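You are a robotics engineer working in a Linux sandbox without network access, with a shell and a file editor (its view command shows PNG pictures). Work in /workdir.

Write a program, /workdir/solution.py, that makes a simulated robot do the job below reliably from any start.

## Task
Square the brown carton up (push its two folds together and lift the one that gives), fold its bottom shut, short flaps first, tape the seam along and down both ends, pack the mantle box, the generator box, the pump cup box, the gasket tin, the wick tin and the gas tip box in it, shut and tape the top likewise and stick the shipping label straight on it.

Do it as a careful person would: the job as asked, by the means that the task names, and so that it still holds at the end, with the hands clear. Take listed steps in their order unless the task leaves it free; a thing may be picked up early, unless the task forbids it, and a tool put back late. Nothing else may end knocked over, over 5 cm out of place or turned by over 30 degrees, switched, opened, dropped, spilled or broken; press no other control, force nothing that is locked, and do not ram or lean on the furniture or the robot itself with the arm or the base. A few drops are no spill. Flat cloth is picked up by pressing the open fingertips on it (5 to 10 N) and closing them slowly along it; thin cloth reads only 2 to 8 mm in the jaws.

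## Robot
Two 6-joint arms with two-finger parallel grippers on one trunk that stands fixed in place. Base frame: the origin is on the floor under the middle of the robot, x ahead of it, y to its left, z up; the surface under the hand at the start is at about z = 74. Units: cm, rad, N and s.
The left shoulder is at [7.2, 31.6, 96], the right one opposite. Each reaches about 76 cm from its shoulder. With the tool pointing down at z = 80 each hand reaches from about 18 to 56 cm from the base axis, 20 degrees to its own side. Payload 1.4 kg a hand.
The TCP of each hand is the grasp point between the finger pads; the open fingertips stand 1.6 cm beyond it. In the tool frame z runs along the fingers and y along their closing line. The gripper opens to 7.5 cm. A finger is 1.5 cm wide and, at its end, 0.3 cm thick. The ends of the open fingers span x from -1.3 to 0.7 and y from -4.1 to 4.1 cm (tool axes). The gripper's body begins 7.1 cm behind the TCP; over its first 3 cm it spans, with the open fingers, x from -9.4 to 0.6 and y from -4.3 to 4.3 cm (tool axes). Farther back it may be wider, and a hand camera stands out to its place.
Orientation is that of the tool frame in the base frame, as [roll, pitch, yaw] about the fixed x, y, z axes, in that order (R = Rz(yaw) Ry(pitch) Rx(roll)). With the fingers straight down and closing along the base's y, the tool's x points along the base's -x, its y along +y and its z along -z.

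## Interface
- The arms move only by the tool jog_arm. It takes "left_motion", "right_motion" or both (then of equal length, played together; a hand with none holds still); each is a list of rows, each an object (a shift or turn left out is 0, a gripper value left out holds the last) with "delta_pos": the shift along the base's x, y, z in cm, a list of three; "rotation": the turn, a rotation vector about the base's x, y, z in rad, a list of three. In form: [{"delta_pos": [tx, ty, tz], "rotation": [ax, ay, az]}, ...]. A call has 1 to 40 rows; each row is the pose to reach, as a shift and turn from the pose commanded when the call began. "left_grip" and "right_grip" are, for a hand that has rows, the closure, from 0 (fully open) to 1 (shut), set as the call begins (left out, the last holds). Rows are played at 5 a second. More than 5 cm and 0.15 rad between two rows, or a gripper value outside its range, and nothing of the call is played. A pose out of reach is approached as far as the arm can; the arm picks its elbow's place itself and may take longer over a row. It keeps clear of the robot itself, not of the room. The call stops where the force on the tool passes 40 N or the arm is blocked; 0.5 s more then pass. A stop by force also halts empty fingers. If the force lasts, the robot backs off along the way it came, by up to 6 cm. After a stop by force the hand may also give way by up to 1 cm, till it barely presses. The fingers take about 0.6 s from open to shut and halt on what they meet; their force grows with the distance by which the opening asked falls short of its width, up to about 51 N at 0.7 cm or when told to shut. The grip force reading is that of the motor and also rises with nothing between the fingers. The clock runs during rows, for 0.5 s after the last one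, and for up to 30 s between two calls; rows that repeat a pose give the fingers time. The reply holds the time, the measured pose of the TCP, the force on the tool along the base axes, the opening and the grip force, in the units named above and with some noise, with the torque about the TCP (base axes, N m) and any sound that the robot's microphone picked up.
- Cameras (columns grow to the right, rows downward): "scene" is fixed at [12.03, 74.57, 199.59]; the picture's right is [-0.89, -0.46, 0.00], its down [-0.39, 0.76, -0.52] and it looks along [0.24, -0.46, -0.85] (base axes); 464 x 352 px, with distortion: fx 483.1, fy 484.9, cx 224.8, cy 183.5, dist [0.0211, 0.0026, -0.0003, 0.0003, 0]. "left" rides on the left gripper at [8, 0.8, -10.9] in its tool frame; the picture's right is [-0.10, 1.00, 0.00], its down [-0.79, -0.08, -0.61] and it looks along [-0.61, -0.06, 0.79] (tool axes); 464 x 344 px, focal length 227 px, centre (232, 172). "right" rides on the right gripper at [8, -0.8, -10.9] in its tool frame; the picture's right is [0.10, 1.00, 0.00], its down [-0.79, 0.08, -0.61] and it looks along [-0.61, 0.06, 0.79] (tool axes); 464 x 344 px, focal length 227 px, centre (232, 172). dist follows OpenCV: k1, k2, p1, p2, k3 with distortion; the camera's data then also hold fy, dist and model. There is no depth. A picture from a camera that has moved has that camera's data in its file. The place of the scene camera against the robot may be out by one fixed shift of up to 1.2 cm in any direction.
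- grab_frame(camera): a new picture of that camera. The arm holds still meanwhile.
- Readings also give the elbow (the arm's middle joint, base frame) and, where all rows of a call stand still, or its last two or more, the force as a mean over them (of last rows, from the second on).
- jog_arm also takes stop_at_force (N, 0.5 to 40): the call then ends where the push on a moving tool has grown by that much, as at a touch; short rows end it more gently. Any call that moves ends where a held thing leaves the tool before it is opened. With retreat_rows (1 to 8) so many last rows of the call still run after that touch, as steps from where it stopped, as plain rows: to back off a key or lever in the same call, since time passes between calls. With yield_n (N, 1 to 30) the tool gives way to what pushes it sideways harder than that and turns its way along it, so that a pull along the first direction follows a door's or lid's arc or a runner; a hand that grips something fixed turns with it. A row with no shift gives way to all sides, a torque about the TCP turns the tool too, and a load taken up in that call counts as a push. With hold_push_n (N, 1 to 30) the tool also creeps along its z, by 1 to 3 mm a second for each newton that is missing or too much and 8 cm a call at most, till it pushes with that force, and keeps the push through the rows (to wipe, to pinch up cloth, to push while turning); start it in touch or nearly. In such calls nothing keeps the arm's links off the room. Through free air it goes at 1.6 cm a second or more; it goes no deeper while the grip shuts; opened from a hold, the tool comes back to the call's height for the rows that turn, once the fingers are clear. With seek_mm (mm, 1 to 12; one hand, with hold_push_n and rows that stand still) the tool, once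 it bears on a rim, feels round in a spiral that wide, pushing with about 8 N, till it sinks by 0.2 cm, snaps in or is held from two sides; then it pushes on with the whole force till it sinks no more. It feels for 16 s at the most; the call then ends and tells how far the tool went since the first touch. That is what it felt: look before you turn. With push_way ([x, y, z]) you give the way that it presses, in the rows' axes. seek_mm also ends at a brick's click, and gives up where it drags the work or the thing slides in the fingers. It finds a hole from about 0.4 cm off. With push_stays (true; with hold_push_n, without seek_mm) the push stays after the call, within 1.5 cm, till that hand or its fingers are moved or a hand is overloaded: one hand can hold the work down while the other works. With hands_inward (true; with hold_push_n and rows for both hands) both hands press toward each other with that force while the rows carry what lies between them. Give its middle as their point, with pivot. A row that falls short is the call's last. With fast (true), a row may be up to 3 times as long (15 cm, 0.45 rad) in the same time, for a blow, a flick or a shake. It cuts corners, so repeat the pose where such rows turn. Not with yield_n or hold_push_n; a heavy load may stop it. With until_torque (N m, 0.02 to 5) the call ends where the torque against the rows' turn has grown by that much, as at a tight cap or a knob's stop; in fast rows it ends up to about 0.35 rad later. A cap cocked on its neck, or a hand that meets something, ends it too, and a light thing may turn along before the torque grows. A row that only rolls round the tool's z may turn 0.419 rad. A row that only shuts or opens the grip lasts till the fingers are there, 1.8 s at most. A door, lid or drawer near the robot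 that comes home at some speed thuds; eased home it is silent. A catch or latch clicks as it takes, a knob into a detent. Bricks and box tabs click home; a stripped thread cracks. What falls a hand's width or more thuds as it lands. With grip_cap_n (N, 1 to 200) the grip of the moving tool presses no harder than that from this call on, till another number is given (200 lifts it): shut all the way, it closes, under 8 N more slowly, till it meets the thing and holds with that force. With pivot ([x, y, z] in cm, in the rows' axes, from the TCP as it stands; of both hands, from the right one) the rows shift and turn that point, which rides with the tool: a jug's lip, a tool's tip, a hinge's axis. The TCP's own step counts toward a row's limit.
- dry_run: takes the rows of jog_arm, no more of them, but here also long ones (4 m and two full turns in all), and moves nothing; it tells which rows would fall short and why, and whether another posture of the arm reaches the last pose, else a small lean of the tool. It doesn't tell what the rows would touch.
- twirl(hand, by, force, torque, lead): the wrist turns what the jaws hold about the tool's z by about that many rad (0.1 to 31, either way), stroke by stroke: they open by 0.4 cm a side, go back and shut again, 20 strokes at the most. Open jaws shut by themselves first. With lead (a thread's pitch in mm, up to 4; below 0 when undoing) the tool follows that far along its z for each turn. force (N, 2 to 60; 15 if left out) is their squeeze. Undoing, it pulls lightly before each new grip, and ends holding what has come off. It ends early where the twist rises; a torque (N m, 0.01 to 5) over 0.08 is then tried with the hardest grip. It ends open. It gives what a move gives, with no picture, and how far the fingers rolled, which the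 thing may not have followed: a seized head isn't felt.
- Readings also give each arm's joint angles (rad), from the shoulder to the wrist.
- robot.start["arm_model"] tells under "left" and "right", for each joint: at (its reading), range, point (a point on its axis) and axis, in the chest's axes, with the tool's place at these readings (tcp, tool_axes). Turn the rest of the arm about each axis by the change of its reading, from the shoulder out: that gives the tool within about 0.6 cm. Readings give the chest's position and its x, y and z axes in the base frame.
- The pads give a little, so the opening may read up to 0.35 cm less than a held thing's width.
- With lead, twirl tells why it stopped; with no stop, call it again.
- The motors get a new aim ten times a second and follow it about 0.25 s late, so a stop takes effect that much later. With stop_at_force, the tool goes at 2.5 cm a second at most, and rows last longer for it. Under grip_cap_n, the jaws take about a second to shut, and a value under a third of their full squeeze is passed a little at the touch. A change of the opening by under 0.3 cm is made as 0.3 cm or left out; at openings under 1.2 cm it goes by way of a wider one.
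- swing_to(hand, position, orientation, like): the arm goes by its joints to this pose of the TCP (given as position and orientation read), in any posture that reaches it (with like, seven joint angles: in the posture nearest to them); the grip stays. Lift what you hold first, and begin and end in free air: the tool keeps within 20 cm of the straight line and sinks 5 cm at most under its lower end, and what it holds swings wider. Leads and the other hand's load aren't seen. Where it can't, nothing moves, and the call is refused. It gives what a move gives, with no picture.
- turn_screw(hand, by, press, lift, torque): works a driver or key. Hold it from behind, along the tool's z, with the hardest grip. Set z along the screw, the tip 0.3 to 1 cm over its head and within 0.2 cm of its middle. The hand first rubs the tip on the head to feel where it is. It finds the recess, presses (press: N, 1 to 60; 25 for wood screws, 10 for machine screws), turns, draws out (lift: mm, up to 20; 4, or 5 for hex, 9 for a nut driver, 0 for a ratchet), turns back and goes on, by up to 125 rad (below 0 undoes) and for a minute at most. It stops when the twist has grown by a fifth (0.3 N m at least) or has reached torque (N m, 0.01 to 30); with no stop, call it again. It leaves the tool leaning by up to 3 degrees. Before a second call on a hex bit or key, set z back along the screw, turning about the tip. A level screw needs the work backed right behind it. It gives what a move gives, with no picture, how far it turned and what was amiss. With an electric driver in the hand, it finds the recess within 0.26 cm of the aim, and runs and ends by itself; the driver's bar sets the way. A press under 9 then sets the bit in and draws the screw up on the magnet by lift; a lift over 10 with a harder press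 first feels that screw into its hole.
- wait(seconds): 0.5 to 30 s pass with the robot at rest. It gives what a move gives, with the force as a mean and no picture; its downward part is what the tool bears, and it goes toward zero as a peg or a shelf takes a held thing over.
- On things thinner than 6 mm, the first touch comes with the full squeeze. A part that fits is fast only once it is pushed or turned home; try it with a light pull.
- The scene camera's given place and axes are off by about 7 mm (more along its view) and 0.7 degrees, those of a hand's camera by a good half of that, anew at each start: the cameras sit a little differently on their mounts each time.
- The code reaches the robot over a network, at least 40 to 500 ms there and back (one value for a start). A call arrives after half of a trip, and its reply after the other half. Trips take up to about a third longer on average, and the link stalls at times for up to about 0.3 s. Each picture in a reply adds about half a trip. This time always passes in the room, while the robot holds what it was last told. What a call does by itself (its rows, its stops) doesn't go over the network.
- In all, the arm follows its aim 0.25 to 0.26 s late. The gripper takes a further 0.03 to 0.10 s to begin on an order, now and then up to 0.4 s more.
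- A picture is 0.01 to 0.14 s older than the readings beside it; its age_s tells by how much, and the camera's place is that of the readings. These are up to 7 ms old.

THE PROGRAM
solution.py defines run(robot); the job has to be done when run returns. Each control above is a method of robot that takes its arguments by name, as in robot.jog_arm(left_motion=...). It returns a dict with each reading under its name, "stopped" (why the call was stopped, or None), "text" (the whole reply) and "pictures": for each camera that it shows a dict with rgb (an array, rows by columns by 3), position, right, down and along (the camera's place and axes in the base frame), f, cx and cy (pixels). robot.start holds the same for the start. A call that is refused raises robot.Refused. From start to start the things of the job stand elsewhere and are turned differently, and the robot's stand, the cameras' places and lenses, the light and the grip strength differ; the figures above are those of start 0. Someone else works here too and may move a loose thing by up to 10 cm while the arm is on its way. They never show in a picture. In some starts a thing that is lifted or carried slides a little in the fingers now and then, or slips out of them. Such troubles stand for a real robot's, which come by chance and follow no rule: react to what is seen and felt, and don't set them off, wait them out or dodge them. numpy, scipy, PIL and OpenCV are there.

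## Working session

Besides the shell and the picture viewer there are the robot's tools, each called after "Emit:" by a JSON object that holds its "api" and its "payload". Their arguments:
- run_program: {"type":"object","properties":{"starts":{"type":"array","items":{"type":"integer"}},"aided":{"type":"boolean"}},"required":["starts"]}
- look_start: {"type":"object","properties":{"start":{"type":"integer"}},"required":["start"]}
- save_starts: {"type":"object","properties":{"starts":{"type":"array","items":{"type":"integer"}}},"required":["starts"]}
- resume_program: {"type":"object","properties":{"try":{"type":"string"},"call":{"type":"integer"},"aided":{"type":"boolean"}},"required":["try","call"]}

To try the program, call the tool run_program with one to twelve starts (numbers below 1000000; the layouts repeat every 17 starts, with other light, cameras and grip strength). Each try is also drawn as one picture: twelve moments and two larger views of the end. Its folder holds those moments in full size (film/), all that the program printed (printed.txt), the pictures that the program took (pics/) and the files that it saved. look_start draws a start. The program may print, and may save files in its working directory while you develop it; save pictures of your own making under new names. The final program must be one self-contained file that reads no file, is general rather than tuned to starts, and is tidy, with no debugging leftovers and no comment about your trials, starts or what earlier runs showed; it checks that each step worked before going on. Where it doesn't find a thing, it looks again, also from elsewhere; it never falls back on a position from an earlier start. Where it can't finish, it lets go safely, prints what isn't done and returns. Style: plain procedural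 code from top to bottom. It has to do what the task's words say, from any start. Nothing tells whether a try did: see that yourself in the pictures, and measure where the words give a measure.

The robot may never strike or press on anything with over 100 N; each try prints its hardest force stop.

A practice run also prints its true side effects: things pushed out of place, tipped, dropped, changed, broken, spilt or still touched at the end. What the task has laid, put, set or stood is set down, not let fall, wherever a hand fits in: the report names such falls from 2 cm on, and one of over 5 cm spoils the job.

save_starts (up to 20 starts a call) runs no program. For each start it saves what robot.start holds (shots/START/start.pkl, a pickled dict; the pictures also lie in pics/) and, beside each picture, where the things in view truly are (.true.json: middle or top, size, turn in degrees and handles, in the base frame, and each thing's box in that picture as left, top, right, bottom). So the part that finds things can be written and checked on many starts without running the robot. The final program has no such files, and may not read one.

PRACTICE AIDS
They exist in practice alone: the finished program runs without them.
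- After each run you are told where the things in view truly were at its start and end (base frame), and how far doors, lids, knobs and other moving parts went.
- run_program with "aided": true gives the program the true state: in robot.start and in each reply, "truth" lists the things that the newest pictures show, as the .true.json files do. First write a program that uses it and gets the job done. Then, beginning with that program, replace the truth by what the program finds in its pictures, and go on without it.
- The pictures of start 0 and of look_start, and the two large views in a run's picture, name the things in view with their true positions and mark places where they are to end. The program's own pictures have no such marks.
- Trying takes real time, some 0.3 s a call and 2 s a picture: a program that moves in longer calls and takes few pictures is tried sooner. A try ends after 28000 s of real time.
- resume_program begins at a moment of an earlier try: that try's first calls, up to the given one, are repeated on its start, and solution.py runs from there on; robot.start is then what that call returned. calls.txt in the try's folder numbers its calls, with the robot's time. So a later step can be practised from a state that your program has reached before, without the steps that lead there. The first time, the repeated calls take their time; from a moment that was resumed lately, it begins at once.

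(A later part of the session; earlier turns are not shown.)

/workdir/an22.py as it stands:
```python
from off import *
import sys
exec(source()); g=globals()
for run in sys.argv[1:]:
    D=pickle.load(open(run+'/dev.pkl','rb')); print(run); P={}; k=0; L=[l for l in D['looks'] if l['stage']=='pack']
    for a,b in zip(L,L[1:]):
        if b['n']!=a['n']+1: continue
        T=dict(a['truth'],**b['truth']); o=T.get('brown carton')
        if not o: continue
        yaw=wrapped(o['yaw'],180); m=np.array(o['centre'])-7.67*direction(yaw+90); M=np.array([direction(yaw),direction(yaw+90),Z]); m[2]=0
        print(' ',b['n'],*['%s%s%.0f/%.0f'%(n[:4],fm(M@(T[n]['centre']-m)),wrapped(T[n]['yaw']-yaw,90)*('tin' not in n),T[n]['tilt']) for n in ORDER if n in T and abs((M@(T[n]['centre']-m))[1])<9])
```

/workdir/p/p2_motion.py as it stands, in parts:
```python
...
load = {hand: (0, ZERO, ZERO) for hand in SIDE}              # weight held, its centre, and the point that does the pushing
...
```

Emit:
{"api": "run_program", "payload": {"starts": [1,3,7,9,10,11], "aided": true}}

```text
start 1: the program ran to its end; ended at 1252 s after 458 calls; force stops 0; side effects: none; picture: runs/136_start1/film.png
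truly, at the start (base frame, cm): brown carton middle [51.4, 10.1, 74.2], turned -88.0 degrees; mantle box middle [43.4, 39.2, 76.7], turned 67.0 degrees; brown carton inside top [46.9, 9.9, 81.8], turned -88.0 degrees; generator box middle [63.7, 32.1, 76.4], turned 68.0 degrees; pump cup box middle [47.1, 49.1, 76.6], turned 72.0 degrees; gasket tin middle [53.0, 35.1, 76.4], turned 67.0 degrees; wick tin middle [56.9, 45.4, 76.8], turned 72.0 degrees; gas tip box middle [67.6, 42.4, 76.5], turned 72.0 degrees; shipping label middle [54.4, -39.9, 82.7], turned -89.0 degrees; brown carton back bottom flap middle [43.0, -5.2, 75.1], turned to 0.0 degrees (shut 90.0, open 0.0); brown carton front bottom flap middle [42.5, 9.8, 74.2], turned to 0.0 degrees (shut 90.0, open 0.0); brown carton left bottom flap middle [42.8, 13.3, 74.8], turned to 0.0 degrees (shut 90.0, open 0.0); brown carton back wall middle [51.9, -4.9, 75.1], turned to 178.0 degrees (shut 90.0, open 0.0); brown carton left wall middle [51.3, 13.6, 74.8], turned to 2.0 degrees (shut 90.0, open 0.0); brown carton back top flap middle [60.7, -4.7, 75.1], turned to 0.0 degrees (shut 90.0, open 0.0); red tape gun middle [53.5, -24.4, 78.1], turned 1.0 degrees
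truly, at the end (base frame, cm): brown carton middle [44.0, 2.9, 79.2], turned 10.0 degrees; shipping label middle [44.5, -1.2, 84.5], turned -82.0 degrees; brown carton left top flap middle [38.1, -5.9, 83.9], turned to 89.8 degrees (shut 90.0, open 0.0); brown carton back top flap middle [46.0, -8.5, 84.3], turned to 90.1 degrees (shut 90.0, open 0.0); brown carton left wall middle [34.3, -6.5, 79.2], turned to 89.8 degrees (shut 90.0, open 0.0); brown carton back wall middle [46.6, -12.2, 79.2], turned to 90.2 degrees (shut 90.0, open 0.0); brown carton front top flap middle [44.7, -0.8, 84.3], turned to 90.1 degrees (shut 90.0, open 0.0); red tape gun middle [55.6, -24.7, 78.1], turned 0.0 degrees; packing tool board middle [54.8, -31.4, 74.6], turned -89.0 degrees; label feeder middle [57.0, -39.9, 78.9], turned -89.0 degrees; brown carton right top flap middle [52.6, -3.4, 83.5], turned to 95.9 degrees (shut 90.0, open 0.0); order board middle [55.4, 40.0, 74.6], turned 69.0 degrees
truly, parts that move: brown carton back bottom flap turns from 90 (shut) to 0 (open) degrees: 0 at the start, -11.3 to 90.4 on the way, 90 at the end; brown carton front bottom flap turns from 90 (shut) to 0 (open) degrees: 0 at the start, -0.4 to 90.4 on the way, 90.2 at the end; brown carton left bottom flap turns from 90 (shut) to 0 (open) degrees: 0 at the start, 0 to 172 on the way, 89.8 at the end; brown carton back wall turns from 90 (shut) to 0 (open) degrees: 178 at the start, 45 to 178 on the way, 90.2 at the end; brown carton left wall turns from 90 (shut) to 0 (open) degrees: 2 at the start, 2 to 135 on the way, 89.8 at the end; brown carton back top flap turns from 90 (shut) to 0 (open) degrees: 0 at the start, -1.3 to 90.5 on the way, 90.1 at the end; brown carton left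 top flap turns from 90 (shut) to 0 (open) degrees: 0 at the start, -1.4 to 162 on the way, 89.8 at the end; brown carton front top flap turns from 90 (shut) to 0 (open) degrees: 0 at the start, -1.7 to 90.3 on the way, 90.1 at the end
DONE 452 1238.8

start 3: the program ran to its end; ended at 685 s after 262 calls; force stops 1, the hardest at 40 N; side effects: none; picture: runs/136_start3/film.png
truly, at the start (base frame, cm): mantle box middle [52.8, 36.8, 76.7], turned -110.0 degrees; brown carton inside top [35.7, 4.9, 81.8], turned -106.0 degrees; generator box middle [32.2, 42.9, 76.4], turned -110.0 degrees; pump cup box middle [49.6, 26.8, 76.6], turned -106.0 degrees; gasket tin middle [43.0, 40.5, 76.4], turned -110.0 degrees; wick tin middle [39.6, 30.0, 76.8], turned -106.0 degrees; gas tip box middle [28.8, 32.5, 76.5], turned -105.0 degrees; shipping label middle [39.0, -53.0, 82.7], turned -90.0 degrees; brown carton back bottom flap middle [27.4, -8.3, 75.1], turned to 0.0 degrees (shut 90.0, open 0.0); brown carton front bottom flap middle [31.4, 6.1, 74.2], turned to 0.0 degrees (shut 90.0, open 0.0); brown carton back wall middle [36.0, -10.7, 75.1], turned to 178.0 degrees (shut 90.0, open 0.0); brown carton left bottom flap middle [32.8, 9.4, 74.8], turned to 0.0 degrees (shut 90.0, open 0.0); brown carton left wall middle [40.9, 7.1, 74.8], turned to 2.0 degrees (shut 90.0, open 0.0); brown carton back top flap middle [44.5, -13.1, 75.1], turned to 0.0 degrees (shut 90.0, open 0.0); order board middle [40.8, 35.4, 74.6], turned -108.0 degrees; brown carton front top flap middle [48.6, 1.4, 74.2], turned to 0.0 degrees (shut 90.0, open 0.0)
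truly, at the end (base frame, cm): brown carton middle [47.5, -8.1, 79.2], turned 1.0 degrees; mantle box middle [45.9, -13.7, 76.1], turned -179.0 degrees; brown carton inside top [47.7, -15.8, 74.8], turned 1.0 degrees; generator box middle [54.2, -6.3, 75.2], turned -178.0 degrees; pump cup box middle [49.6, 26.8, 76.6], turned -106.0 degrees; gasket tin middle [43.0, 40.5, 76.4], turned -110.0 degrees; wick tin middle [39.6, 30.0, 76.8], turned -106.0 degrees; gas tip box middle [28.8, 32.5, 76.5], turned -105.0 degrees; shipping label middle [39.0, -53.0, 82.7], turned -90.0 degrees; brown carton left top flap middle [36.6, -16.0, 87.8], turned to 0.6 degrees (shut 90.0, open 0.0); brown carton back top flap middle [47.9, -23.4, 88.2], turned to 0.9 degrees (shut 90.0, open 0.0); brown carton left wall middle [36.5, -16.0, 79.3], turned to 89.7 degrees (shut 90.0, open 0.0); red tape gun middle [39.2, -37.5, 78.1], turned -1.0 degrees; brown carton back wall middle [47.9, -23.5, 79.3], turned to 90.3 degrees (shut 90.0, open 0.0); brown carton front top flap middle [47.5, -8.2, 88.1], turned to 1.5 degrees (shut 90.0, open 0.0); order board middle [40.8, 35.4, 74.6], turned -108.0 degrees
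truly, parts that move: brown carton back bottom flap turns from 90 (shut) to 0 (open) degrees: 0 at the start, -8.9 to 90.3 on the way, 90 at the end; brown carton front bottom flap turns from 90 (shut) to 0 (open) degrees: 0 at the start, -1.1 to 90.3 on the way, 90.1 at the end; brown carton back wall turns from 90 (shut) to 0 (open) degrees: 178 at the start, 45 to 178 on the way, 90.3 at the end; brown carton left bottom flap turns from 90 (shut) to 0 (open) degrees: 0 at the start, 0 to 163.5 on the way, 89.8 at the end; brown carton left wall turns from 90 (shut) to 0 (open) degrees: 2 at the start, 2 to 135 on the way, 89.7 at the end; brown carton back top flap turns from 90 (shut) to 0 (open) degrees: 0 at the start, -1.7 to 6.6 on the way, 0.9 at the end; brown carton front top flap turns from 90 (shut) to 0 (open) degrees: 0 at the start, -1.7 to 5.1 on the way, 1.5 at the end; brown carton right bottom flap turns from 90 (shut) to 0 (open) degrees: -0 at the start, -1.4 to 165.5 on the way, 89.9 at the end
FAILED pack 255 Trouble('the generator box does not go into the carton') stow:1659 < <genexpr>:1664 < pack:1664 < w:5

start 7: the program ran to its end; ended at 1389 s after 553 calls; force stops 0; side effects: none; picture: runs/136_start7/film.png
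truly, at the start (base frame, cm): brown carton middle [40.4, -10.3, 74.2], turned 13.0 degrees; mantle box middle [56.5, 29.4, 76.7], turned -145.0 degrees; brown carton inside top [41.4, -14.6, 81.8], turned 13.0 degrees; generator box middle [43.2, 46.3, 76.4], turned -145.0 degrees; pump cup box middle [48.1, 23.1, 76.6], turned -141.0 degrees; gasket tin middle [50.6, 38.1, 76.4], turned -145.0 degrees; wick tin middle [41.8, 31.5, 76.8], turned -141.0 degrees; gas tip box middle [34.4, 39.7, 76.5], turned -141.0 degrees; brown carton left wall middle [37.0, -11.1, 74.8], turned to 2.0 degrees (shut 90.0, open 0.0); brown carton left top flap middle [35.1, -2.8, 74.8], turned to 0.0 degrees (shut 90.0, open 0.0); brown carton front top flap middle [38.4, -1.6, 74.2], turned to 0.0 degrees (shut 90.0, open 0.0); brown carton left bottom flap middle [38.9, -19.3, 74.8], turned to 0.0 degrees (shut 90.0, open 0.0); brown carton front bottom flap middle [42.4, -18.9, 74.2], turned to 0.0 degrees (shut 90.0, open 0.0); brown carton back wall middle [55.0, -6.9, 75.1], turned to 178.0 degrees (shut 90.0, open 0.0); brown carton back top flap middle [53.0, 1.8, 75.1], turned to 0.0 degrees (shut 90.0, open 0.0); brown carton back bottom flap middle [57.0, -15.5, 75.1], turned to 0.0 degrees (shut 90.0, open 0.0)
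truly, at the end (base frame, cm): brown carton middle [43.3, 2.3, 79.2], turned 12.0 degrees; shipping label middle [44.2, -1.9, 84.6], turned -80.0 degrees; brown carton left top flap middle [37.6, -6.7, 83.8], turned to 91.5 degrees (shut 90.0, open 0.0); brown carton back top flap middle [45.7, -9.0, 84.3], turned to 90.2 degrees (shut 90.0, open 0.0); brown carton left wall middle [33.9, -7.5, 79.2], turned to 89.8 degrees (shut 90.0, open 0.0); brown carton back wall middle [46.4, -12.8, 79.2], turned to 90.2 degrees (shut 90.0, open 0.0); red tape gun middle [48.1, -34.8, 78.1], turned 1.0 degrees; order board middle [46.0, 35.3, 74.6], turned -143.0 degrees; brown carton front top flap middle [44.1, -1.5, 84.3], turned to 90.4 degrees (shut 90.0, open 0.0); packing tool board middle [48.3, -41.9, 74.6], turned -88.0 degrees; brown carton right top flap middle [52.1, -3.8, 83.8], turned to 92.0 degrees (shut 90.0, open 0.0); label feeder middle [50.6, -50.3, 78.9], turned -88.0 degrees; copper reserve cap middle [37.5, 61.2, 76.1], turned -90.0 degrees; black outer flame cap middle [46.0, 61.2, 76.4], turned -90.0 degrees
truly, parts that move: brown carton left wall turns from 90 (shut) to 0 (open) degrees: 2 at the start, 2 to 135 on the way, 89.8 at the end; brown carton left top flap turns from 90 (shut) to 0 (open) degrees: 0 at the start, -1.7 to 162.9 on the way, 91.5 at the end; brown carton front top flap turns from 90 (shut) to 0 (open) degrees: 0 at the start, -0.5 to 90.5 on the way, 90.4 at the end; brown carton left bottom flap turns from 90 (shut) to 0 (open) degrees: 0 at the start, 0 to 168.9 on the way, 89.8 at the end; brown carton front bottom flap turns from 90 (shut) to 0 (open) degrees: 0 at the start, -1.1 to 90.3 on the way, 90 at the end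; brown carton back wall turns from 90 (shut) to 0 (open) degrees: 178 at the start, 45 to 178 on the way, 90.2 at the end; brown carton back top flap turns from 90 (shut) to 0 (open) degrees: 0 at the start, -1.3 to 90.5 on the way, 90.2 at the end; brown carton back bottom flap turns from 90 (shut) to 0 (open) degrees: 0 at the start, -12 to 90.3 on the way, 90 at the end
DONE 547 1377.7

start 9: the program ran to its end; ended at 1227 s after 448 calls; force stops 0; side effects: none; picture: runs/136_start9/film.png
truly, at the start (base frame, cm): brown carton middle [40.9, 0.1, 74.2], turned -94.0 degrees; mantle box middle [55.2, 25.6, 76.7], turned -152.0 degrees; brown carton inside top [36.4, 0.4, 81.8], turned -94.0 degrees; generator box middle [44.0, 43.9, 76.4], turned -152.0 degrees; pump cup box middle [46.2, 20.3, 76.6], turned -148.0 degrees; gasket tin middle [50.4, 34.9, 76.4], turned -152.0 degrees; wick tin middle [40.9, 29.4, 76.8], turned -148.0 degrees; gas tip box middle [34.5, 38.4, 76.5], turned -147.0 degrees; shipping label middle [47.5, -49.8, 82.7], turned -90.0 degrees; brown carton back bottom flap middle [31.1, -14.3, 75.1], turned to 0.0 degrees (shut 90.0, open 0.0); brown carton front bottom flap middle [32.0, 0.7, 74.2], turned to 0.0 degrees (shut 90.0, open 0.0); brown carton left bottom flap middle [32.6, 4.2, 74.8], turned to 0.0 degrees (shut 90.0, open 0.0); brown carton back wall middle [39.9, -14.8, 75.1], turned to 178.0 degrees (shut 90.0, open 0.0); order board middle [45.4, 32.6, 74.6], turned -150.0 degrees; brown carton left wall middle [41.1, 3.6, 74.8], turned to 2.0 degrees (shut 90.0, open 0.0); brown carton back top flap middle [48.8, -15.4, 75.1], turned to 0.0 degrees (shut 90.0, open 0.0)
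truly, at the end (base frame, cm): brown carton middle [42.8, 2.9, 79.2], turned 11.0 degrees; shipping label middle [43.6, -1.5, 84.5], turned -82.0 degrees; brown carton left top flap middle [36.9, -6.1, 83.9], turned to 90.0 degrees (shut 90.0, open 0.0); brown carton back top flap middle [44.7, -8.5, 84.3], turned to 90.0 degrees (shut 90.0, open 0.0); brown carton back wall middle [45.5, -12.3, 79.2], turned to 89.4 degrees (shut 90.0, open 0.0); red tape gun middle [47.7, -34.6, 78.1], turned 0.0 degrees; order board middle [45.4, 32.6, 74.6], turned -150.0 degrees; brown carton left wall middle [33.1, -6.8, 79.2], turned to 90.6 degrees (shut 90.0, open 0.0); brown carton front top flap middle [43.5, -0.9, 84.3], turned to 90.3 degrees (shut 90.0, open 0.0); packing tool board middle [48.0, -41.3, 74.6], turned -90.0 degrees; label feeder middle [50.1, -49.8, 78.9], turned -90.0 degrees; copper reserve cap middle [37.5, 61.2, 76.1], turned -90.0 degrees; black outer flame cap middle [46.0, 61.2, 76.4], turned -90.0 degrees
truly, parts that move: brown carton back bottom flap turns from 90 (shut) to 0 (open) degrees: 0 at the start, -9 to 90.3 on the way, 90 at the end; brown carton front bottom flap turns from 90 (shut) to 0 (open) degrees: 0 at the start, -0.3 to 90.3 on the way, 90 at the end; brown carton left bottom flap turns from 90 (shut) to 0 (open) degrees: 0 at the start, 0 to 165.7 on the way, 89.8 at the end; brown carton back wall turns from 90 (shut) to 0 (open) degrees: 178 at the start, 45 to 178 on the way, 89.4 at the end; brown carton left wall turns from 90 (shut) to 0 (open) degrees: 2 at the start, 2 to 135 on the way, 90.6 at the end; brown carton back top flap turns from 90 (shut) to 0 (open) degrees: 0 at the start, -1.4 to 90.3 on the way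, 90 at the end; brown carton left top flap turns from 90 (shut) to 0 (open) degrees: 0 at the start, -1.3 to 162.8 on the way, 90 at the end; brown carton front top flap turns from 90 (shut) to 0 (open) degrees: 0 at the start, -1.5 to 90.3 on the way, 90.3 at the end
DONE 442 1213.6

start 10: the program ran to its end; ended at 1331 s after 455 calls; force stops 0; side effects: none; picture: runs/136_start10/film.png
truly, at the start (base frame, cm): brown carton middle [45.4, -5.9, 74.2], turned -86.0 degrees; mantle box middle [56.6, 14.4, 76.7], turned -172.0 degrees; brown carton inside top [40.9, -6.2, 81.8], turned -86.0 degrees; generator box middle [52.2, 35.5, 76.4], turned -171.0 degrees; pump cup box middle [46.3, 12.5, 76.6], turned -167.0 degrees; gasket tin middle [55.2, 24.8, 76.4], turned -172.0 degrees; wick tin middle [44.4, 22.8, 76.8], turned -167.0 degrees; gas tip box middle [41.4, 33.5, 76.5], turned -167.0 degrees; shipping label middle [52.7, -56.0, 82.7], turned -89.0 degrees; brown carton front bottom flap middle [36.5, -6.5, 74.2], turned to 0.0 degrees (shut 90.0, open 0.0); brown carton back bottom flap middle [37.5, -21.5, 75.1], turned to 0.0 degrees (shut 90.0, open 0.0); brown carton left bottom flap middle [36.7, -3.0, 74.8], turned to 0.0 degrees (shut 90.0, open 0.0); brown carton back wall middle [46.4, -20.9, 75.1], turned to 178.0 degrees (shut 90.0, open 0.0); brown carton left wall middle [45.2, -2.4, 74.8], turned to 2.0 degrees (shut 90.0, open 0.0); copper reserve cap middle [42.5, 56.2, 76.1], turned -90.0 degrees; winged air valve middle [42.5, 63.3, 76.2], turned -90.0 degrees
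truly, at the end (base frame, cm): brown carton middle [41.2, 1.9, 79.2], turned 13.0 degrees; shipping label middle [42.6, -2.3, 84.5], turned -78.0 degrees; brown carton left top flap middle [35.8, -7.2, 83.8], turned to 91.8 degrees (shut 90.0, open 0.0); brown carton back top flap middle [44.0, -9.3, 84.3], turned to 90.2 degrees (shut 90.0, open 0.0); brown carton left wall middle [32.1, -8.1, 79.2], turned to 89.3 degrees (shut 90.0, open 0.0); brown carton back wall middle [44.9, -13.0, 79.2], turned to 90.7 degrees (shut 90.0, open 0.0); brown carton front top flap middle [42.1, -1.8, 84.3], turned to 90.4 degrees (shut 90.0, open 0.0); order board middle [49.7, 24.3, 74.6], turned -170.0 degrees; brown carton right top flap middle [50.2, -3.9, 83.7], turned to 93.4 degrees (shut 90.0, open 0.0); red tape gun middle [52.3, -40.6, 78.1], turned 0.0 degrees; packing tool board middle [53.0, -47.5, 74.6], turned -89.0 degrees; label feeder middle [55.3, -55.9, 78.9], turned -89.0 degrees
truly, parts that move: brown carton front bottom flap turns from 90 (shut) to 0 (open) degrees: 0 at the start, 0 to 90.5 on the way, 90 at the end; brown carton back bottom flap turns from 90 (shut) to 0 (open) degrees: 0 at the start, -6.1 to 90.5 on the way, 90 at the end; brown carton left bottom flap turns from 90 (shut) to 0 (open) degrees: 0 at the start, 0 to 172 on the way, 89.9 at the end; brown carton back wall turns from 90 (shut) to 0 (open) degrees: 178 at the start, 45 to 178 on the way, 90.7 at the end; brown carton left wall turns from 90 (shut) to 0 (open) degrees: 2 at the start, 2 to 135 on the way, 89.3 at the end; brown carton back top flap turns from 90 (shut) to 0 (open) degrees: 0 at the start, -0.7 to 90.5 on the way, 90.2 at the end; brown carton front top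 flap turns from 90 (shut) to 0 (open) degrees: 0 at the start, -1.3 to 90.5 on the way, 90.4 at the end; brown carton left top flap turns from 90 (shut) to 0 (open) degrees: 0 at the start, -1.5 to 164 on the way, 91.8 at the end
DONE 449 1315.5

start 11: the program ran to its end; ended at 1231 s after 492 calls; force stops 0; side effects: none; picture: runs/136_start11/film.png
truly, at the start (base frame, cm): brown carton middle [39.3, 12.0, 74.2], turned -90.0 degrees; mantle box middle [55.1, 34.8, 76.7], turned -161.0 degrees; brown carton inside top [34.9, 12.0, 81.8], turned -90.0 degrees; generator box middle [46.9, 54.6, 76.4], turned -161.0 degrees; pump cup box middle [45.3, 31.0, 76.6], turned -157.0 degrees; gasket tin middle [51.8, 44.7, 76.4], turned -161.0 degrees; wick tin middle [41.5, 40.8, 76.8], turned -157.0 degrees; gas tip box middle [36.6, 50.7, 76.5], turned -156.0 degrees; shipping label middle [47.4, -41.4, 82.7], turned -89.0 degrees; brown carton back bottom flap middle [30.3, -3.0, 75.1], turned to 0.0 degrees (shut 90.0, open 0.0); brown carton front bottom flap middle [30.4, 12.0, 74.2], turned to 0.0 degrees (shut 90.0, open 0.0); brown carton left bottom flap middle [30.9, 15.5, 74.8], turned to 0.0 degrees (shut 90.0, open 0.0); brown carton back wall middle [39.2, -3.0, 75.1], turned to 178.0 degrees (shut 90.0, open 0.0); brown carton left wall middle [39.4, 15.5, 74.8], turned to 2.0 degrees (shut 90.0, open 0.0); brown carton back top flap middle [48.1, -3.1, 75.1], turned to 0.0 degrees (shut 90.0, open 0.0); brown carton front top flap middle [48.2, 11.9, 74.2], turned to 0.0 degrees (shut 90.0, open 0.0)
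truly, at the end (base frame, cm): brown carton middle [43.1, 2.0, 79.2], turned 13.0 degrees; shipping label middle [43.6, -1.7, 84.5], turned -77.0 degrees; brown carton left top flap middle [37.6, -7.2, 83.9], turned to 90.0 degrees (shut 90.0, open 0.0); brown carton back top flap middle [45.6, -9.3, 84.3], turned to 90.0 degrees (shut 90.0, open 0.0); red tape gun middle [47.1, -26.0, 78.1], turned 1.0 degrees; brown carton left wall middle [33.9, -8.1, 79.2], turned to 90.2 degrees (shut 90.0, open 0.0); brown carton back wall middle [46.5, -13.0, 79.2], turned to 89.8 degrees (shut 90.0, open 0.0); packing tool board middle [47.7, -32.9, 74.6], turned -89.0 degrees; label feeder middle [50.0, -41.4, 78.9], turned -88.0 degrees; brown carton front top flap middle [43.9, -1.8, 84.3], turned to 90.3 degrees (shut 90.0, open 0.0); order board middle [46.5, 43.2, 74.6], turned -159.0 degrees; brown carton right top flap middle [51.9, -3.8, 83.9], turned to 90.0 degrees (shut 90.0, open 0.0); brown carton right wall middle [55.7, -3.0, 79.2], turned to 90.2 degrees (shut 90.0, open 0.0)
truly, parts that move: brown carton back bottom flap turns from 90 (shut) to 0 (open) degrees: 0 at the start, -10.7 to 90.3 on the way, 90 at the end; brown carton front bottom flap turns from 90 (shut) to 0 (open) degrees: 0 at the start, -0.9 to 90.3 on the way, 90 at the end; brown carton left bottom flap turns from 90 (shut) to 0 (open) degrees: 0 at the start, 0 to 166.5 on the way, 89.7 at the end; brown carton back wall turns from 90 (shut) to 0 (open) degrees: 178 at the start, 45 to 178 on the way, 89.8 at the end; brown carton left wall turns from 90 (shut) to 0 (open) degrees: 2 at the start, 2 to 135 on the way, 90.2 at the end; brown carton back top flap turns from 90 (shut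) to 0 (open) degrees: 0 at the start, -1.2 to 90.3 on the way, 90 at the end; brown carton front top flap turns from 90 (shut) to 0 (open) degrees: 0 at the start, -1 to 90.3 on the way, 90.3 at the end; brown carton left top flap turns from 90 (shut) to 0 (open) degrees: 0 at the start, -1.4 to 162.6 on the way, 90 at the end
DONE 486 1218.9
```

```bash
cd /workdir; ./lc.sh 136_start3 turn_over; python3 an22.py runs/136_start*
```

```text
== 3 TURN_OVER on end [50.8 0.1 -0.9] 0.27 [50.9 7.6 85.4]-91/90 214:(43.2 4.0 -1 0)1 1 -0 1 PACK 
  item mant [52.9 36.9 70.2 -0.2] 0.62 [52.8 36.8 76.7 -110.0] w4.90 p-0 227:(43.3 4.7 0 0)1 1 -0 1 
  item gene [32.2 43.1 70.8 -0.2] 0.66 [32.2 42.9 76.4 -110.0] w2.58 p-0 235:! stopped in row 27 (left hand): the force on the tool passed its limit at 40 N (the readings are from after the 238:(45.0 -5.5 4 0)1 1 2 1 239:!  left hand out of reach, approached as far as the arm can: row 12 (row 12: the arm would meet the other arm; short by 0.4 cm and 240:!  left hand out of reach, approached as far as the arm can: row 1 (row 1: the arm would meet the other arm; short by 2.2 cm and 0 241:! realign 242:!  left hand out of reach, approached as far as the arm can: row 1 (row 1: the arm would meet the other arm; short by 1.2 cm and 0 243:!  left hand out of reach, approached as far as the arm can: row 1 (row 1: the arm would meet the other arm; short by 1.3 cm and 0 244:! realign 246:(45.9 -8.9 4 0)1 1 2 1 247:!  left hand out of reach, approached as far as the arm can: row 14 (row 14: the arm would meet the other arm; short by 0.6 cm and 248:!  left hand out of reach, approached as far as the arm can: row 1 (row 1: the arm would meet the other arm; short by 3.0 cm and 0 249:! realign 250:!  left hand out of reach, approached as far as the arm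 can: row 1 (row 1: the arm would meet the other arm; short by 0.8 cm and 0 251:!  left hand out of reach, approached as far as the arm can: row 1 (row 1: the arm would meet the other arm; short by 1.0 cm and 0 252:!  left hand out of reach, approached as far as the arm can: row 1 (row 1: the arm would meet the other arm; short by 2.8 cm and 0 253:! realign 255:(47.7 -15.8 1 0)1 1 2 1 FAILED Trouble('the generator box does not go into the carton') 256:! stopped in row 3 (left hand): the force on the tool changed by as much as was asked; the commanded pose now li 257:!  heard: thud
runs/136_start1
  218 mant[-1.8 2.2 76.1]-1/4
  231 mant[-1.8 2.2 76.1]-1/4 gene[-2.9 -3.3 75.9]1/4
  244 mant[-1.8 2.1 76.1]-1/4 gene[-2.8 -3.2 75.9]2/4 pump[-0.4 -2.7 78.3]1/4
  257 mant[-1.8 2.1 76.1]-1/4 gene[-2.9 -3.3 75.9]2/4 pump[-0.5 -2.8 78.3]1/4 gask[4.8 2.2 75.9]-0/0
  271 mant[-1.9 2.0 76.1]-1/4 gene[-2.9 -3.4 75.9]2/4 pump[-0.5 -2.9 78.3]1/4 gask[4.8 2.0 75.9]-0/0 wick[0.0 2.4 79.1]-0/4
  293 mant[-1.8 2.1 76.1]-1/4 gene[-2.9 -3.3 75.9]2/4 pump[-0.4 -2.9 78.3]1/4 gask[4.7 3.3 75.9]-0/0 wick[0.0 2.6 79.1]-0/4 gas [5.3 -2.4 76.0]0/0
runs/136_start10
  225 mant[-1.9 1.7 76.2]-1/5
  238 mant[-2.1 2.0 76.1]0/4 gene[-2.4 -2.9 75.9]1/4
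  251 mant[-2.1 2.1 76.1]1/4 gene[-2.3 -2.8 75.9]2/4 pump[-0.9 -2.5 78.4]1/4
  264 mant[-2.1 2.1 76.1]1/4 gene[-2.3 -2.9 75.9]1/4 pump[-0.9 -2.6 78.4]1/4 gask[4.8 2.2 75.9]0/0
  277 mant[-2.2 2.0 76.1]0/4 gene[-2.4 -2.9 75.9]1/4 pump[-1.0 -2.7 78.4]0/4 gask[4.7 2.0 75.9]0/0 wick[-0.1 2.6 79.1]0/4
  290 mant[-2.2 2.1 76.1]0/4 gene[-2.3 -2.9 75.9]1/4 pump[-1.0 -2.6 78.4]0/4 gask[4.6 2.2 75.9]0/0 wick[-0.1 2.6 79.1]0/4 gas [5.4 -2.5 76.0]1/0
runs/136_start11
  227 mant[-2.0 2.1 76.1]0/4
  240 mant[-2.0 2.1 76.1]0/4 gene[-2.3 -2.8 75.8]1/4
  253 mant[-2.0 2.1 76.1]0/4 gene[-2.3 -2.7 75.8]1/4 pump[-0.5 -2.3 78.3]0/4
  266 mant[-2.0 2.1 76.1]0/4 gene[-2.3 -2.8 75.8]0/4 pump[-0.5 -2.5 78.3]0/4 gask[5.1 2.1 75.9]0/0
  279 mant[-2.0 2.1 76.1]0/4 gene[-2.3 -2.9 75.8]0/4 pump[-0.5 -2.6 78.3]0/4 gask[5.1 2.0 75.9]0/0 wick[-0.3 2.7 79.1]0/4
  292 mant[-2.0 2.1 76.1]0/4 gene[-2.3 -2.9 75.8]0/4 pump[-0.5 -2.6 78.3]0/4 gask[5.0 2.3 75.9]0/0 wick[-0.3 2.7 79.1]0/4 gas [5.0 -2.4 76.0]1/0
runs/136_start3
  227 mant[-1.7 2.1 76.1]0/4
runs/136_start7
  269 mant[-2.0 2.3 76.1]0/4
  291 mant[-2.0 2.3 76.1]0/4 gene[-2.7 -2.6 75.9]2/4
  304 mant[-2.1 2.4 76.1]-1/4 gene[-2.7 -2.6 75.9]1/4 pump[-0.8 -2.4 78.3]0/4
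  317 mant[-2.0 2.2 76.1]-1/4 gene[-2.6 -2.9 75.9]1/4 pump[-0.7 -2.6 78.3]0/4 gask[4.7 2.1 75.9]0/0
  330 mant[-2.0 2.3 76.1]-1/4 gene[-2.7 -2.8 75.9]1/4 pump[-0.7 -2.6 78.3]-1/4 gask[4.8 2.2 75.9]0/0 wick[-0.3 2.7 79.1]0/4
  343 mant[-2.0 2.3 76.1]-1/4 gene[-2.7 -2.8 75.9]1/4 pump[-0.7 -2.6 78.3]-1/4 gask[4.7 2.9 75.9]0/0 wick[-0.3 2.7 79.1]0/4 gas [5.4 -2.3 76.0]1/0
runs/136_start9
  227 mant[-1.7 2.1 76.1]-1/4
  240 mant[-1.7 2.2 76.1]-1/4 gene[-2.4 -2.6 75.8]1/4
  253 mant[-1.6 2.1 76.1]0/4 gene[-2.3 -2.7 75.8]1/4 pump[-0.5 -2.4 78.3]0/4
  266 mant[-1.6 2.1 76.1]0/4 gene[-2.3 -2.7 75.8]1/4 pump[-0.6 -2.5 78.3]0/4 gask[4.8 2.2 75.9]0/0
  279 mant[-1.7 2.1 76.1]-1/4 gene[-2.4 -2.7 75.8]1/4 pump[-0.7 -2.6 78.3]-1/4 gask[4.8 2.2 75.9]0/0 wick[0.1 2.7 79.1]0/4
  292 mant[-1.7 2.1 76.1]-1/4 gene[-2.4 -2.7 75.8]1/4 pump[-0.7 -2.6 78.3]-1/4 gask[4.7 2.8 75.9]0/0 wick[0.1 2.7 79.1]0/4 gas [5.5 -2.5 76.0]0/0
```

View /workdir/runs/136_start3/film.png

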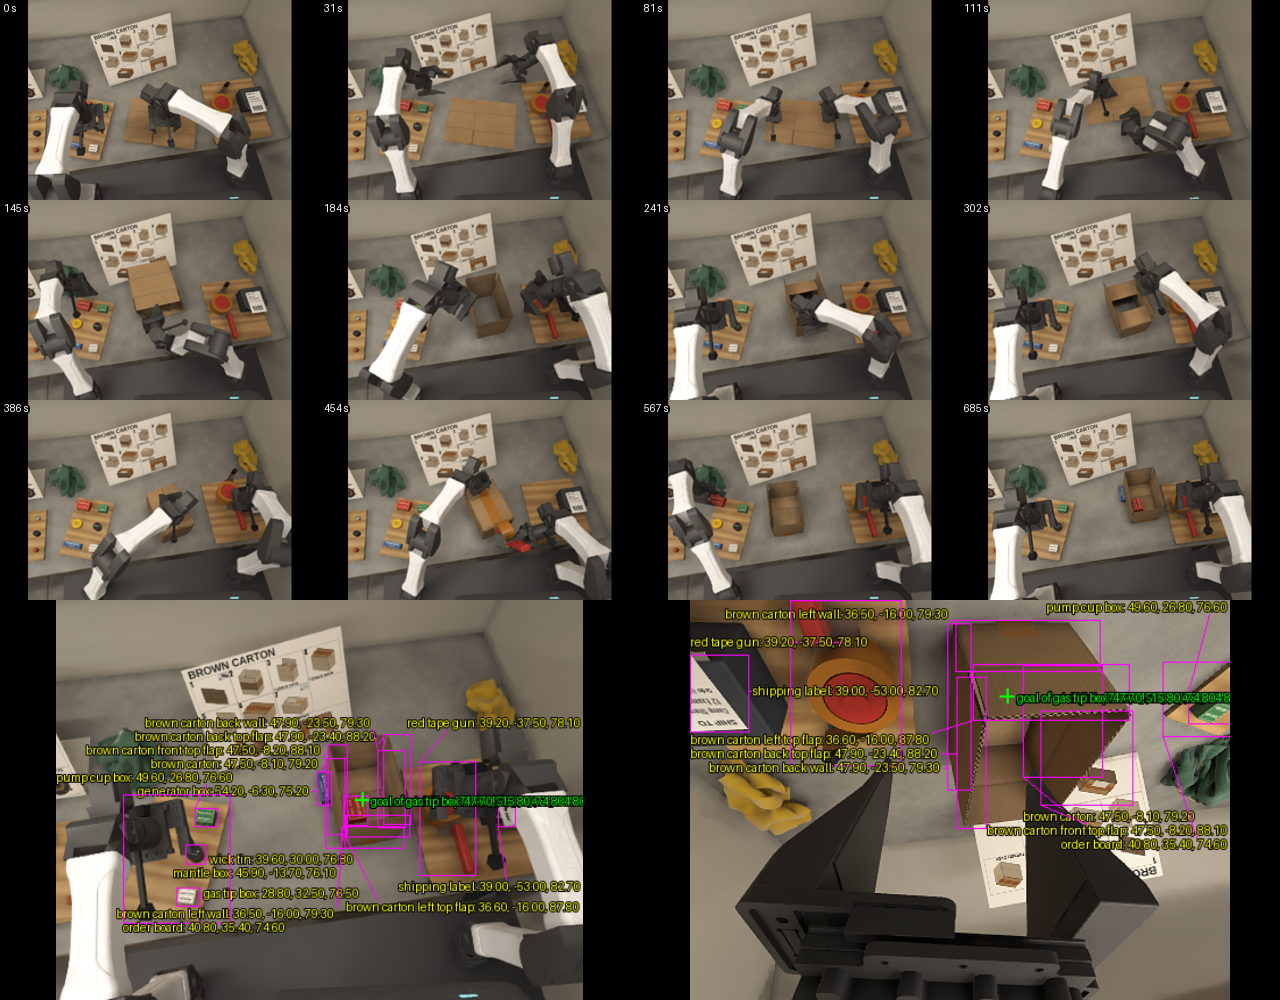

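```bash
cd /workdir; python3 rows.py runs/136_start3 226 240 l; sed -n 233,238p runs/136_start3/calls.txt | cut -c1-400; cat rows.py pic.py; cat runs/136_start3/printed.txt | head
```

```text
228 598s l[32.7 44.9 88.7] e[-0.1 -0.2 -0.1] a[-0 0 -0] F[-0 0 -0]/[0 0 0] w7.48 
230 602s l[32.8 45.0 81.8] e[-0.1 -0.1 -0.0] a[-0 0 0] F[0 0 -1]/[0 0 0] w5.20 
231 604s l[32.7 45.1 77.8] e[-0.2 -0.1 0.0] a[-0 0 0] F[0 0 -1]/[0 0 0] w5.20 
232 608s l[32.5 44.9 77.5] e[-0.4 -0.2 -0.3] a[-1 1 0] F[0 0 -0]/[0 0 0] w2.55 
233 611s l[33.0 45.2 89.8] e[0.1 0.1 -0.0] a[0 -0 0] F[-0 0 1]/[0 0 0] w2.58 
234 618s l[43.3 3.7 97.8] e[-0.1 0.1 -0.2] a[1 1 -0] F[0 -0 -0]/[0 0 0] w2.58 
235 624s l[42.7 3.9 94.6] e[-0.1 1.8 16.5] a[-5 -4 -1] F[3 -11 -54]/[0 0 0] w2.58 stopped in row 27 (left hand):
236 625s l[43.7 3.2 96.6] e[0.3 -0.3 -1.4] a[0 0 0] F[-2 1 7]/[0 0 0] w2.58 
239 641s l[44.2 0.2 97.3] e[-1.3 6.7 -0.7] a[-1 11 -0] F[-6 5 36]/[0 0 0] w2.58 
240 642s l[44.2 0.2 97.4] e[-1.3 6.7 -0.6] a[-1 11 -0] F[-6 5 36]/[0 0 0] w2.58 
233 611.3 s jog_arm
234 617.5 s jog_arm
235 623.5 s jog_arm
236 625.4 s jog_arm
237 629.1 s jog_arm
238 629.4 s grab_frame
"""rows.py RUN first last [l|r]: true pose, error against the aim and effort after each call"""
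from off import *
import sys
exec(source()); g=globals(); run=sys.argv[1]; restore(g,run,keys=KEYS)
for n,st,r,cmd,a,H,*ld in pickle.load(open(run+'/dev.pkl','rb'))['log']:
    if int(sys.argv[2])<=n<=int(sys.argv[3]):
        link['reply']=r; command.update(cmd); o=[]
        if ld: load.update(ld[0]); borne.update(ld[1])
        for h in H:
            if len(sys.argv)>4 and h[0]!=sys.argv[4]: continue
            p,R=pose(h); o.append('%s%s e%s a%s F%s/%s w%.2f'%(h[0],fm(p),fm(p-a[h][0]),fm(np.degrees(between(a[h][1],R)),0),fm(effort(h),0),fm(a[h][2],0),width(h)))
        if o: print(n,'%.0fs'%r['clock'],*o,(r['stopped'] or '')[:30])
"""pic.py RUN out cols scale n1 n2 ... : montage of recorded looks"""
import sys,pickle,cv2,numpy as np
L={l['n']:l for l in pickle.load(open('runs/'+sys.argv[1]+'/dev.pkl','rb'))['looks']}
if len(sys.argv)==2: print(*['%d%s'%(n,l['hand'][0]) for n,l in L.items() if n>60]); sys.exit()
ims=[]
for n in sys.argv[5:]:
    im=cv2.imdecode(L[int(n)]['png'],1)[:344,:,::-1].copy(); sc=float(sys.argv[4]); im=cv2.resize(im,None,fx=sc,fy=sc,interpolation=cv2.INTER_CUBIC if sc>1 else cv2.INTER_AREA)
    cv2.putText(im,n,(3,14),0,.5,(0,255,255),1); ims.append(im)
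c=int(sys.argv[3]); ims+=[ims[0]*0]*(-len(ims)%c)
cv2.imwrite(sys.argv[2],np.vstack([np.hstack(ims[i:i+c]) for i in range(0,len(ims),c)]))
FAILED pack 255 Trouble('the generator box does not go into the carton') stow:1659 < <genexpr>:1664 < pack:1664 < w:5
```

```bash
cd /workdir; python3 pic.py 136_start3 | tr ' ' '\n' | tail -12 | tr '\n' ' '; python3 pic.py 136_start3 t0.png 3 0.9 226 227 229 238 246 255; python3 - <<'P'
import pickle,numpy as np
D=pickle.load(open('runs/136_start3/dev.pkl','rb'))
for l in D['looks']:
    if l['n'] in (229,238,246,255):
        for n in ('generator box','brown carton'):
            o=l['truth'].get(n); print(l['n'],n,o and (o['centre'],o['yaw'],o['tilt']))
for n,st,r,cmd,a,H,*ld in D['log']:
    if n in (234,235): print(r['text'])
P
```

```text
195l 203l 204r 213l 214r 216l 226l 227r 229l 238r 246r 255r 229 generator box ([32.2, 42.9, 76.4], -110.0, 0)
229 brown carton ([43.3, 12.4, 79.2], 0.0, 90)
238 generator box ([43.8, 3.3, 93.1], 175.0, 69)
238 brown carton ([44.4, 2.1, 79.2], 4.0, 90)
246 generator box ([45.3, -0.1, 93.9], 172.0, 81)
246 brown carton ([45.3, -1.3, 79.3], 4.0, 90)
255 generator box ([47.2, -6.9, 94.9], 38.0, 93)
255 brown carton ([47.5, -8.1, 79.3], 1.0, 90)
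clock: 617.5
left_position: [43.36, 3.88, 97.84]
left_orientation: [3.117, 0.227, 3.101]
left_contact_force: [-10.6, 9.2, -5.3]
left_wrist_torque: [-0.08, -0.01, -0.08]
left_gripper_width: 2.58
left_gripper_force: 11.5
left_joint angles: [0.611, 0.805, 0.0, 0.684, 1.475, 1.714, 0.56]
left_elbow: [23.22, 17.9, 114.3]
right_position: [31.73, -28.04, 102.82]
right_orientation: [3.0, 0.388, 3.119]
right_contact_force: [1.6, 0.5, 1.7]
right_wrist_torque: [0.03, -0.06, 0.06]
right_gripper_width: 7.48
right_gripper_force: 0.0
right_joint angles: [-0.014, -0.23, 0.0, 1.848, 1.134, 1.433, 0.009]
right_elbow: [1.99, -29.9, 121.69]
left joints allow a turn about the tool's z of: [2.618, -1.396]
chest position: [-0.01, -0.01, 96.02]
chest axes: [[1.0, 0.0, 0.0], [0.0, 1.0, 0.0], [0.0, 0.0, 1.0]]
clock: 623.5
left_position: [42.76, 3.96, 93.4]
left_orientation: [-3.079, 0.048, 3.103]
left_contact_force: [6.0, -1.9, 4.8]
left_wrist_torque: [0.04, 0.07, 0.02]
left_gripper_width: 2.58
left_gripper_force: 11.9
left_joint angles: [0.557, 0.874, 0.0, 0.754, 1.442, 1.539, 0.517]
left_elbow: [24.9, 18.21, 113.01]
right_position: [31.75, -28.02, 102.8]
right_orientation: [3.0, 0.389, 3.121]
right_contact_force: [0.2, 1.1, -0.8]
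right_wrist_torque: [0.0, 0.03, 0.03]
right_gripper_width: 7.48
right_gripper_force: 0.0
right_joint angles: [-0.014, -0.23, 0.0, 1.848, 1.134, 1.433, 0.007]
right_elbow: [2.02, -29.99, 121.7]
left joints allow a turn about the tool's z of: [2.618, -1.571]
chest position: [-0.01, -0.02, 96.02]
chest axes: [[1.0, -0.0002, 0.0], [0.0002, 1.0, 0.0], [0.0, 0.0, 1.0]]
stops so far: 1, the hardest at 40 N
stopped in row 27 (left hand): the force on the tool passed its limit at 40 N (the readings are from after the stop); the commanded pose is now the measured one
```

View /workdir/t0.png

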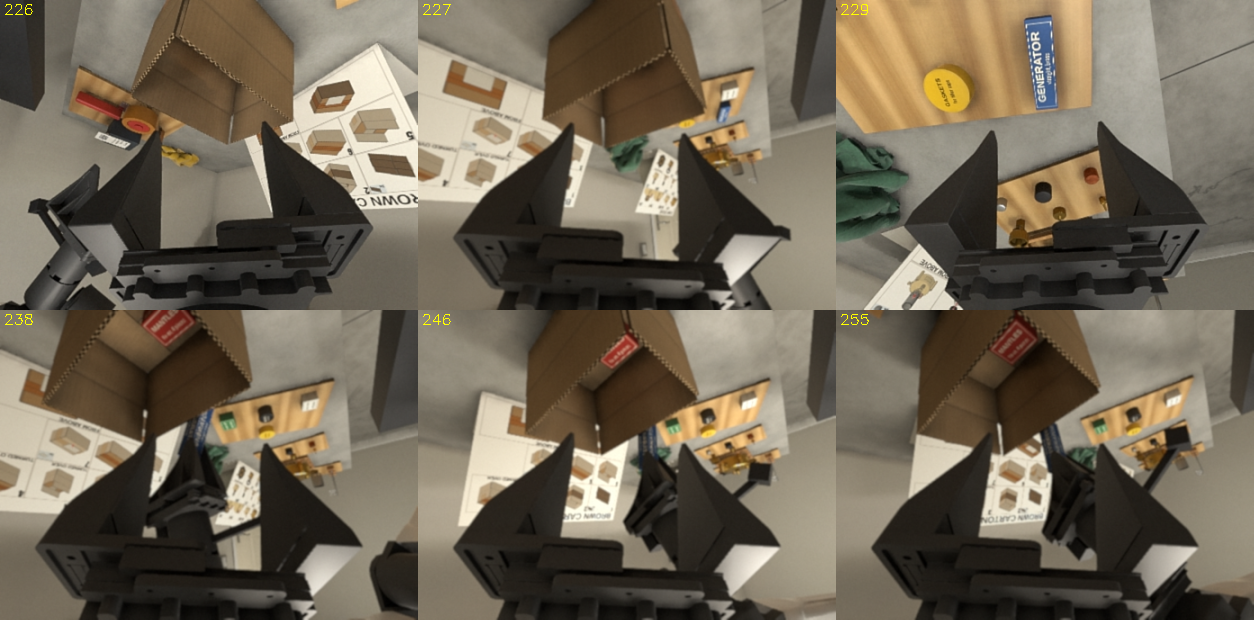

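```bash
cd /workdir; ls runs/101_start1 runs/136_start3; cat runs/101_start1/printed.txt | tail -20 | cut -c1-300; grep -n "heard" runs/101_start1/*.txt | cut -c1-200 | tail
```

```text
runs/101_start1:
calls.txt
film
film.png
gas .png
gask.png
gene.png
log.pkl
mant.png
pics
printed.txt
pump.png
solution.py
states.pkl
wick.png

runs/136_start3:
calls.txt
dev.pkl
film
film.png
log.txt
pics
printed.txt
solution.py
states.pkl
256 grip l p[43.0 -0.4 78.4] e[-0.2 -0.4 0.1] a[-0 0 1] F[-1 0 2] w3.96  
[('gene', '[-3.2 -4.0 77.4]', 20), ('wick', '[2.7 -3.8 76.2]', 8), ('gas ', '[3.0 2.0 75.9]', 8)]
   B 259 4 [43.2 2.4 79.2] rot [3 180 0]
mantle box [0, 0, 0]
262 grip l p[44.3 40.6 77.7] e[0.2 -0.3 -0.1] a[0 0 0] F[-2 -0 1] w3.95  heard: crack
265  l p[44.1 5.1 79.6] e[0.5 -0.3 1.3] a[-0 -1 1] F[3 -0 8] w3.95  
266 grip l p[43.8 5.1 78.9] e[0.2 -0.3 0.6] a[-0 -1 0] F[1 0 3] w5.35  
[('mant', '[-2.0 2.8 77.5]', 22), ('gene', '[-3.5 -3.4 77.4]', 20), ('wick', '[2.7 -3.0 76.2]', 8), ('gas ', '[2.7 3.0 75.9]', 8)]
   B 269 4 [43.3 3.1 79.2] rot [3 180 0]
pump cup box [0, 0, 0]
272 grip l p[47.7 49.4 77.8] e[0.4 -0.2 -0.0] a[1 -0 0] F[-3 -2 1] w3.89  
276  l p[43.1 0.1 80.5] e[-0.1 -0.4 -0.2] a[-0 0 1] F[-7 5 1] w3.82  
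277 grip l p[43.1 0.1 80.5] e[-0.1 -0.4 -0.2] a[-0 0 1] F[2 -2 -0] w5.22  
[('mant', '[-2.0 1.8 77.4]', 21), ('gene', '[-6.1 -4.4 75.9]', 0), ('pump', '[-1.7 -3.9 78.7]', 5), ('wick', '[2.6 -4.4 76.2]', 8), ('gas ', '[2.9 1.6 75.9]', 8)]
   B 280 4 [43.5 2.5 79.2] rot [5 180 0]
gasket tin [0, 0, 0]
283 grip l p[54.1 34.6 77.9] e[0.4 -0.2 0.1] a[-0 -1 1] F[-0 -1 2] w4.70  
286  l p[43.6 5.0 81.3] e[-0.0 -0.5 0.0] a[-0 -0 0] F[-0 0 1] w4.70  
287 grip l p[43.6 5.0 81.0] e[-0.1 -0.5 -0.3] a[-0 0 0] F[0 -1 1] w6.10  
[('mant', '[-5.1 3.0 76.2]', 0), ('gene', '[-6.1 -3.3 75.9]', 0), ('gask', '[-1.9 2.5 79.1]', 5), ('pump', '[-2.1 -3.3 78.7]', 5), ('wick', '[2.7 -3.1 76.2]', 8)]
runs/101_start1/printed.txt:23:262 grip l p[44.3 40.6 77.7] e[0.2 -0.3 -0.1] a[0 0 0] F[-2 -0 1] w3.95  heard: crack
```

```bash
cd /workdir; for s in 1 7 9 10 11; do ./lc.sh 136_start$s 0 '^(!|FAIL|tape|label (end|score)|held|> lead|> slide|-- (tape|pack|fold|take_l))'; done; python3 an20.py runs/136_* | cut -c1-200
```

```text
== 1 >leadleft:1,right:3 FOLD_FLAPS >leadright:3 TAPE_SEAM held 0.70 tape [81 74 71 80 75 61] PACK 277:! stopped in row 6 (left hand): the held thing left the tool; the commanded pose is now the measured one FOLD_FLAPS2 >leadleft:2 340:! stopped in row 3 (right hand): the held thing left the tool; the commanded pose is now the measured one >leadright:3 TAPE_SEAM2 held 0.51 tape [83 77 71 80 77 45] TAKE_LABEL label end ([44.5, -1.2, 84.5], -82.0, 0, [84.5, 84.6]) [-0.2 3.5 -2.0] label score 0.58
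== 7 >leadleft:1,right:3 FOLD_FLAPS >leadright:3 TAPE_SEAM held 0.73 tape [84 80 75 72 82 53] PACK 275:! stopped in row 7 (left hand): the held thing left the tool; the commanded pose is now the measured one FOLD_FLAPS2 >leadleft:2 >leadright:3 TAPE_SEAM2 held 0.64 447:!  heard: snap, rip, rip, rip, rip, rip 454:!  heard: snap held 0.62 tape [85 85 76 71 81 51] TAKE_LABEL label end ([44.2, -1.9, 84.6], -80.0, 0, [84.4, 84.7]) [-0.0 3.4 -2.0] label score 0.65
== 9 >leadleft:1,right:3 FOLD_FLAPS >leadright:3 TAPE_SEAM held 0.49 tape [88 83 78 76 85 69] PACK FOLD_FLAPS2 >leadleft:2 339:! stopped in row 3 (right hand): the held thing left the tool; the commanded pose is now the measured one TAPE_SEAM2 held 0.32 tape [87 86 78 76 83 43] TAKE_LABEL label end ([43.6, -1.5, 84.5], -82.0, 0, [84.5, 84.5]) [0.0 3.2 -3.0] label score 0.77
== 10 >leadleft:1,right:3 FOLD_FLAPS >leadright:3 TAPE_SEAM held 0.80 tape [84 82 80 82 80 82] PACK FOLD_FLAPS2 >leadright:3 >leadright:3 TAPE_SEAM2 held 0.66 tape [84 80 75 79 80 36] TAKE_LABEL label end ([42.6, -2.3, 84.5], -78.0, 0, [84.4, 84.6]) [0.3 3.3 -1.0] label score 0.55
== 11 >leadleft:1,right:3 FOLD_FLAPS >leadright:3 TAPE_SEAM held 0.77 181:!  heard: snap tape [86 81 76 84 82 20] PACK FOLD_FLAPS2 >leadleft:2 >leadright:3 TAPE_SEAM2 held 0.53 held 0.61 tape [86 82 74 81 83 47] TAKE_LABEL label end ([43.6, -1.7, 84.5], -77.0, 0, [84.4, 84.6]) [-0.3 4.0 0.0] label score 0.76

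136_start1m 13: aim -0.5 est -0.1 true 0.7 side 4 | 9: aim -0.5 est 0.2 true 0.7 side 4 | -3: aim -0.3 est 0.2 true 0.9 side 4
136_start12 13: aim -0.6 est -0.6 true 0.3 side 4 | 9: aim -0.6 est -0.3 true 0.3 side 4 | -2: aim -0.5 est -0.3 true 0.3 side 4
136_start10m 13: aim -0.5 est -0.1 true 0.3 side 1 | 9: aim -0.5 est -0.9 true -0.4 side -1 | -3: aim -0.8 est -0.6 true 0.1 side 1
136_start102 13: aim -0.6 est -0.6 true -0.2 side 1 | 10: aim -0.6 est -0.7 true -0.4 side -0 | -2: aim -0.6 est -0.9 true -0.3 side -0
136_start11m 13: aim -0.9 est -0.6 true 0.9 side 6 | 9: aim -0.8 est -0.6 true 1.1 side 5 | -3: aim -0.5 est -0.3 true 1.3 side 4
136_start112 13: aim -0.7 est -0.1 true 2.2 side 8
136_start112 13: aim -0.6 est -0.2 true 0.2 side 2 | 9: aim -0.6 est -0.7 true -0.6 side -0 | -3: aim -0.5 est -0.5 true -0.3 side 0
136_start3m 13: aim -0.4 est 0.3 true 0.2 side 1 | 9: aim -0.4 est -0.2 true 0.0 side 1 | -2: aim -0.5 est -0.5 true -0.4 side 0
136_start7m 13: aim -0.6 est -0.3 true 0.0 side 1 | 9: aim -0.6 est -0.9 true -0.5 side -0 | -3: aim -0.6 est -0.7 true -0.4 side 0
136_start72 13: aim -0.3 est -0.1 true 1.3 side 5 | 9: aim -0.3 est 0.3 true 1.8 side 6 | -2: aim -0.3 est -0.2 true 1.4 side 4
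136_start72 13: aim -0.9 est -0.4 true -0.3 side 2 | 9: aim -0.9 est -0.3 true -0.3 side 2 | -2: aim -1.0 est -0.9 true -0.8 side 1
136_start9m 13: aim -0.6 est -0.2 true 0.1 side 2 | 9: aim -0.5 est -0.4 true -0.2 side 1 | -2: aim -0.8 est -0.8 true -0.4 side 2
136_start92 13: aim -0.6 est -0.2 true -0.1 side 1 | 8: aim -0.5 est -0.0 true -0.1 side 1 | -3: aim -0.3 est -0.2 true -0.3 side 0
```

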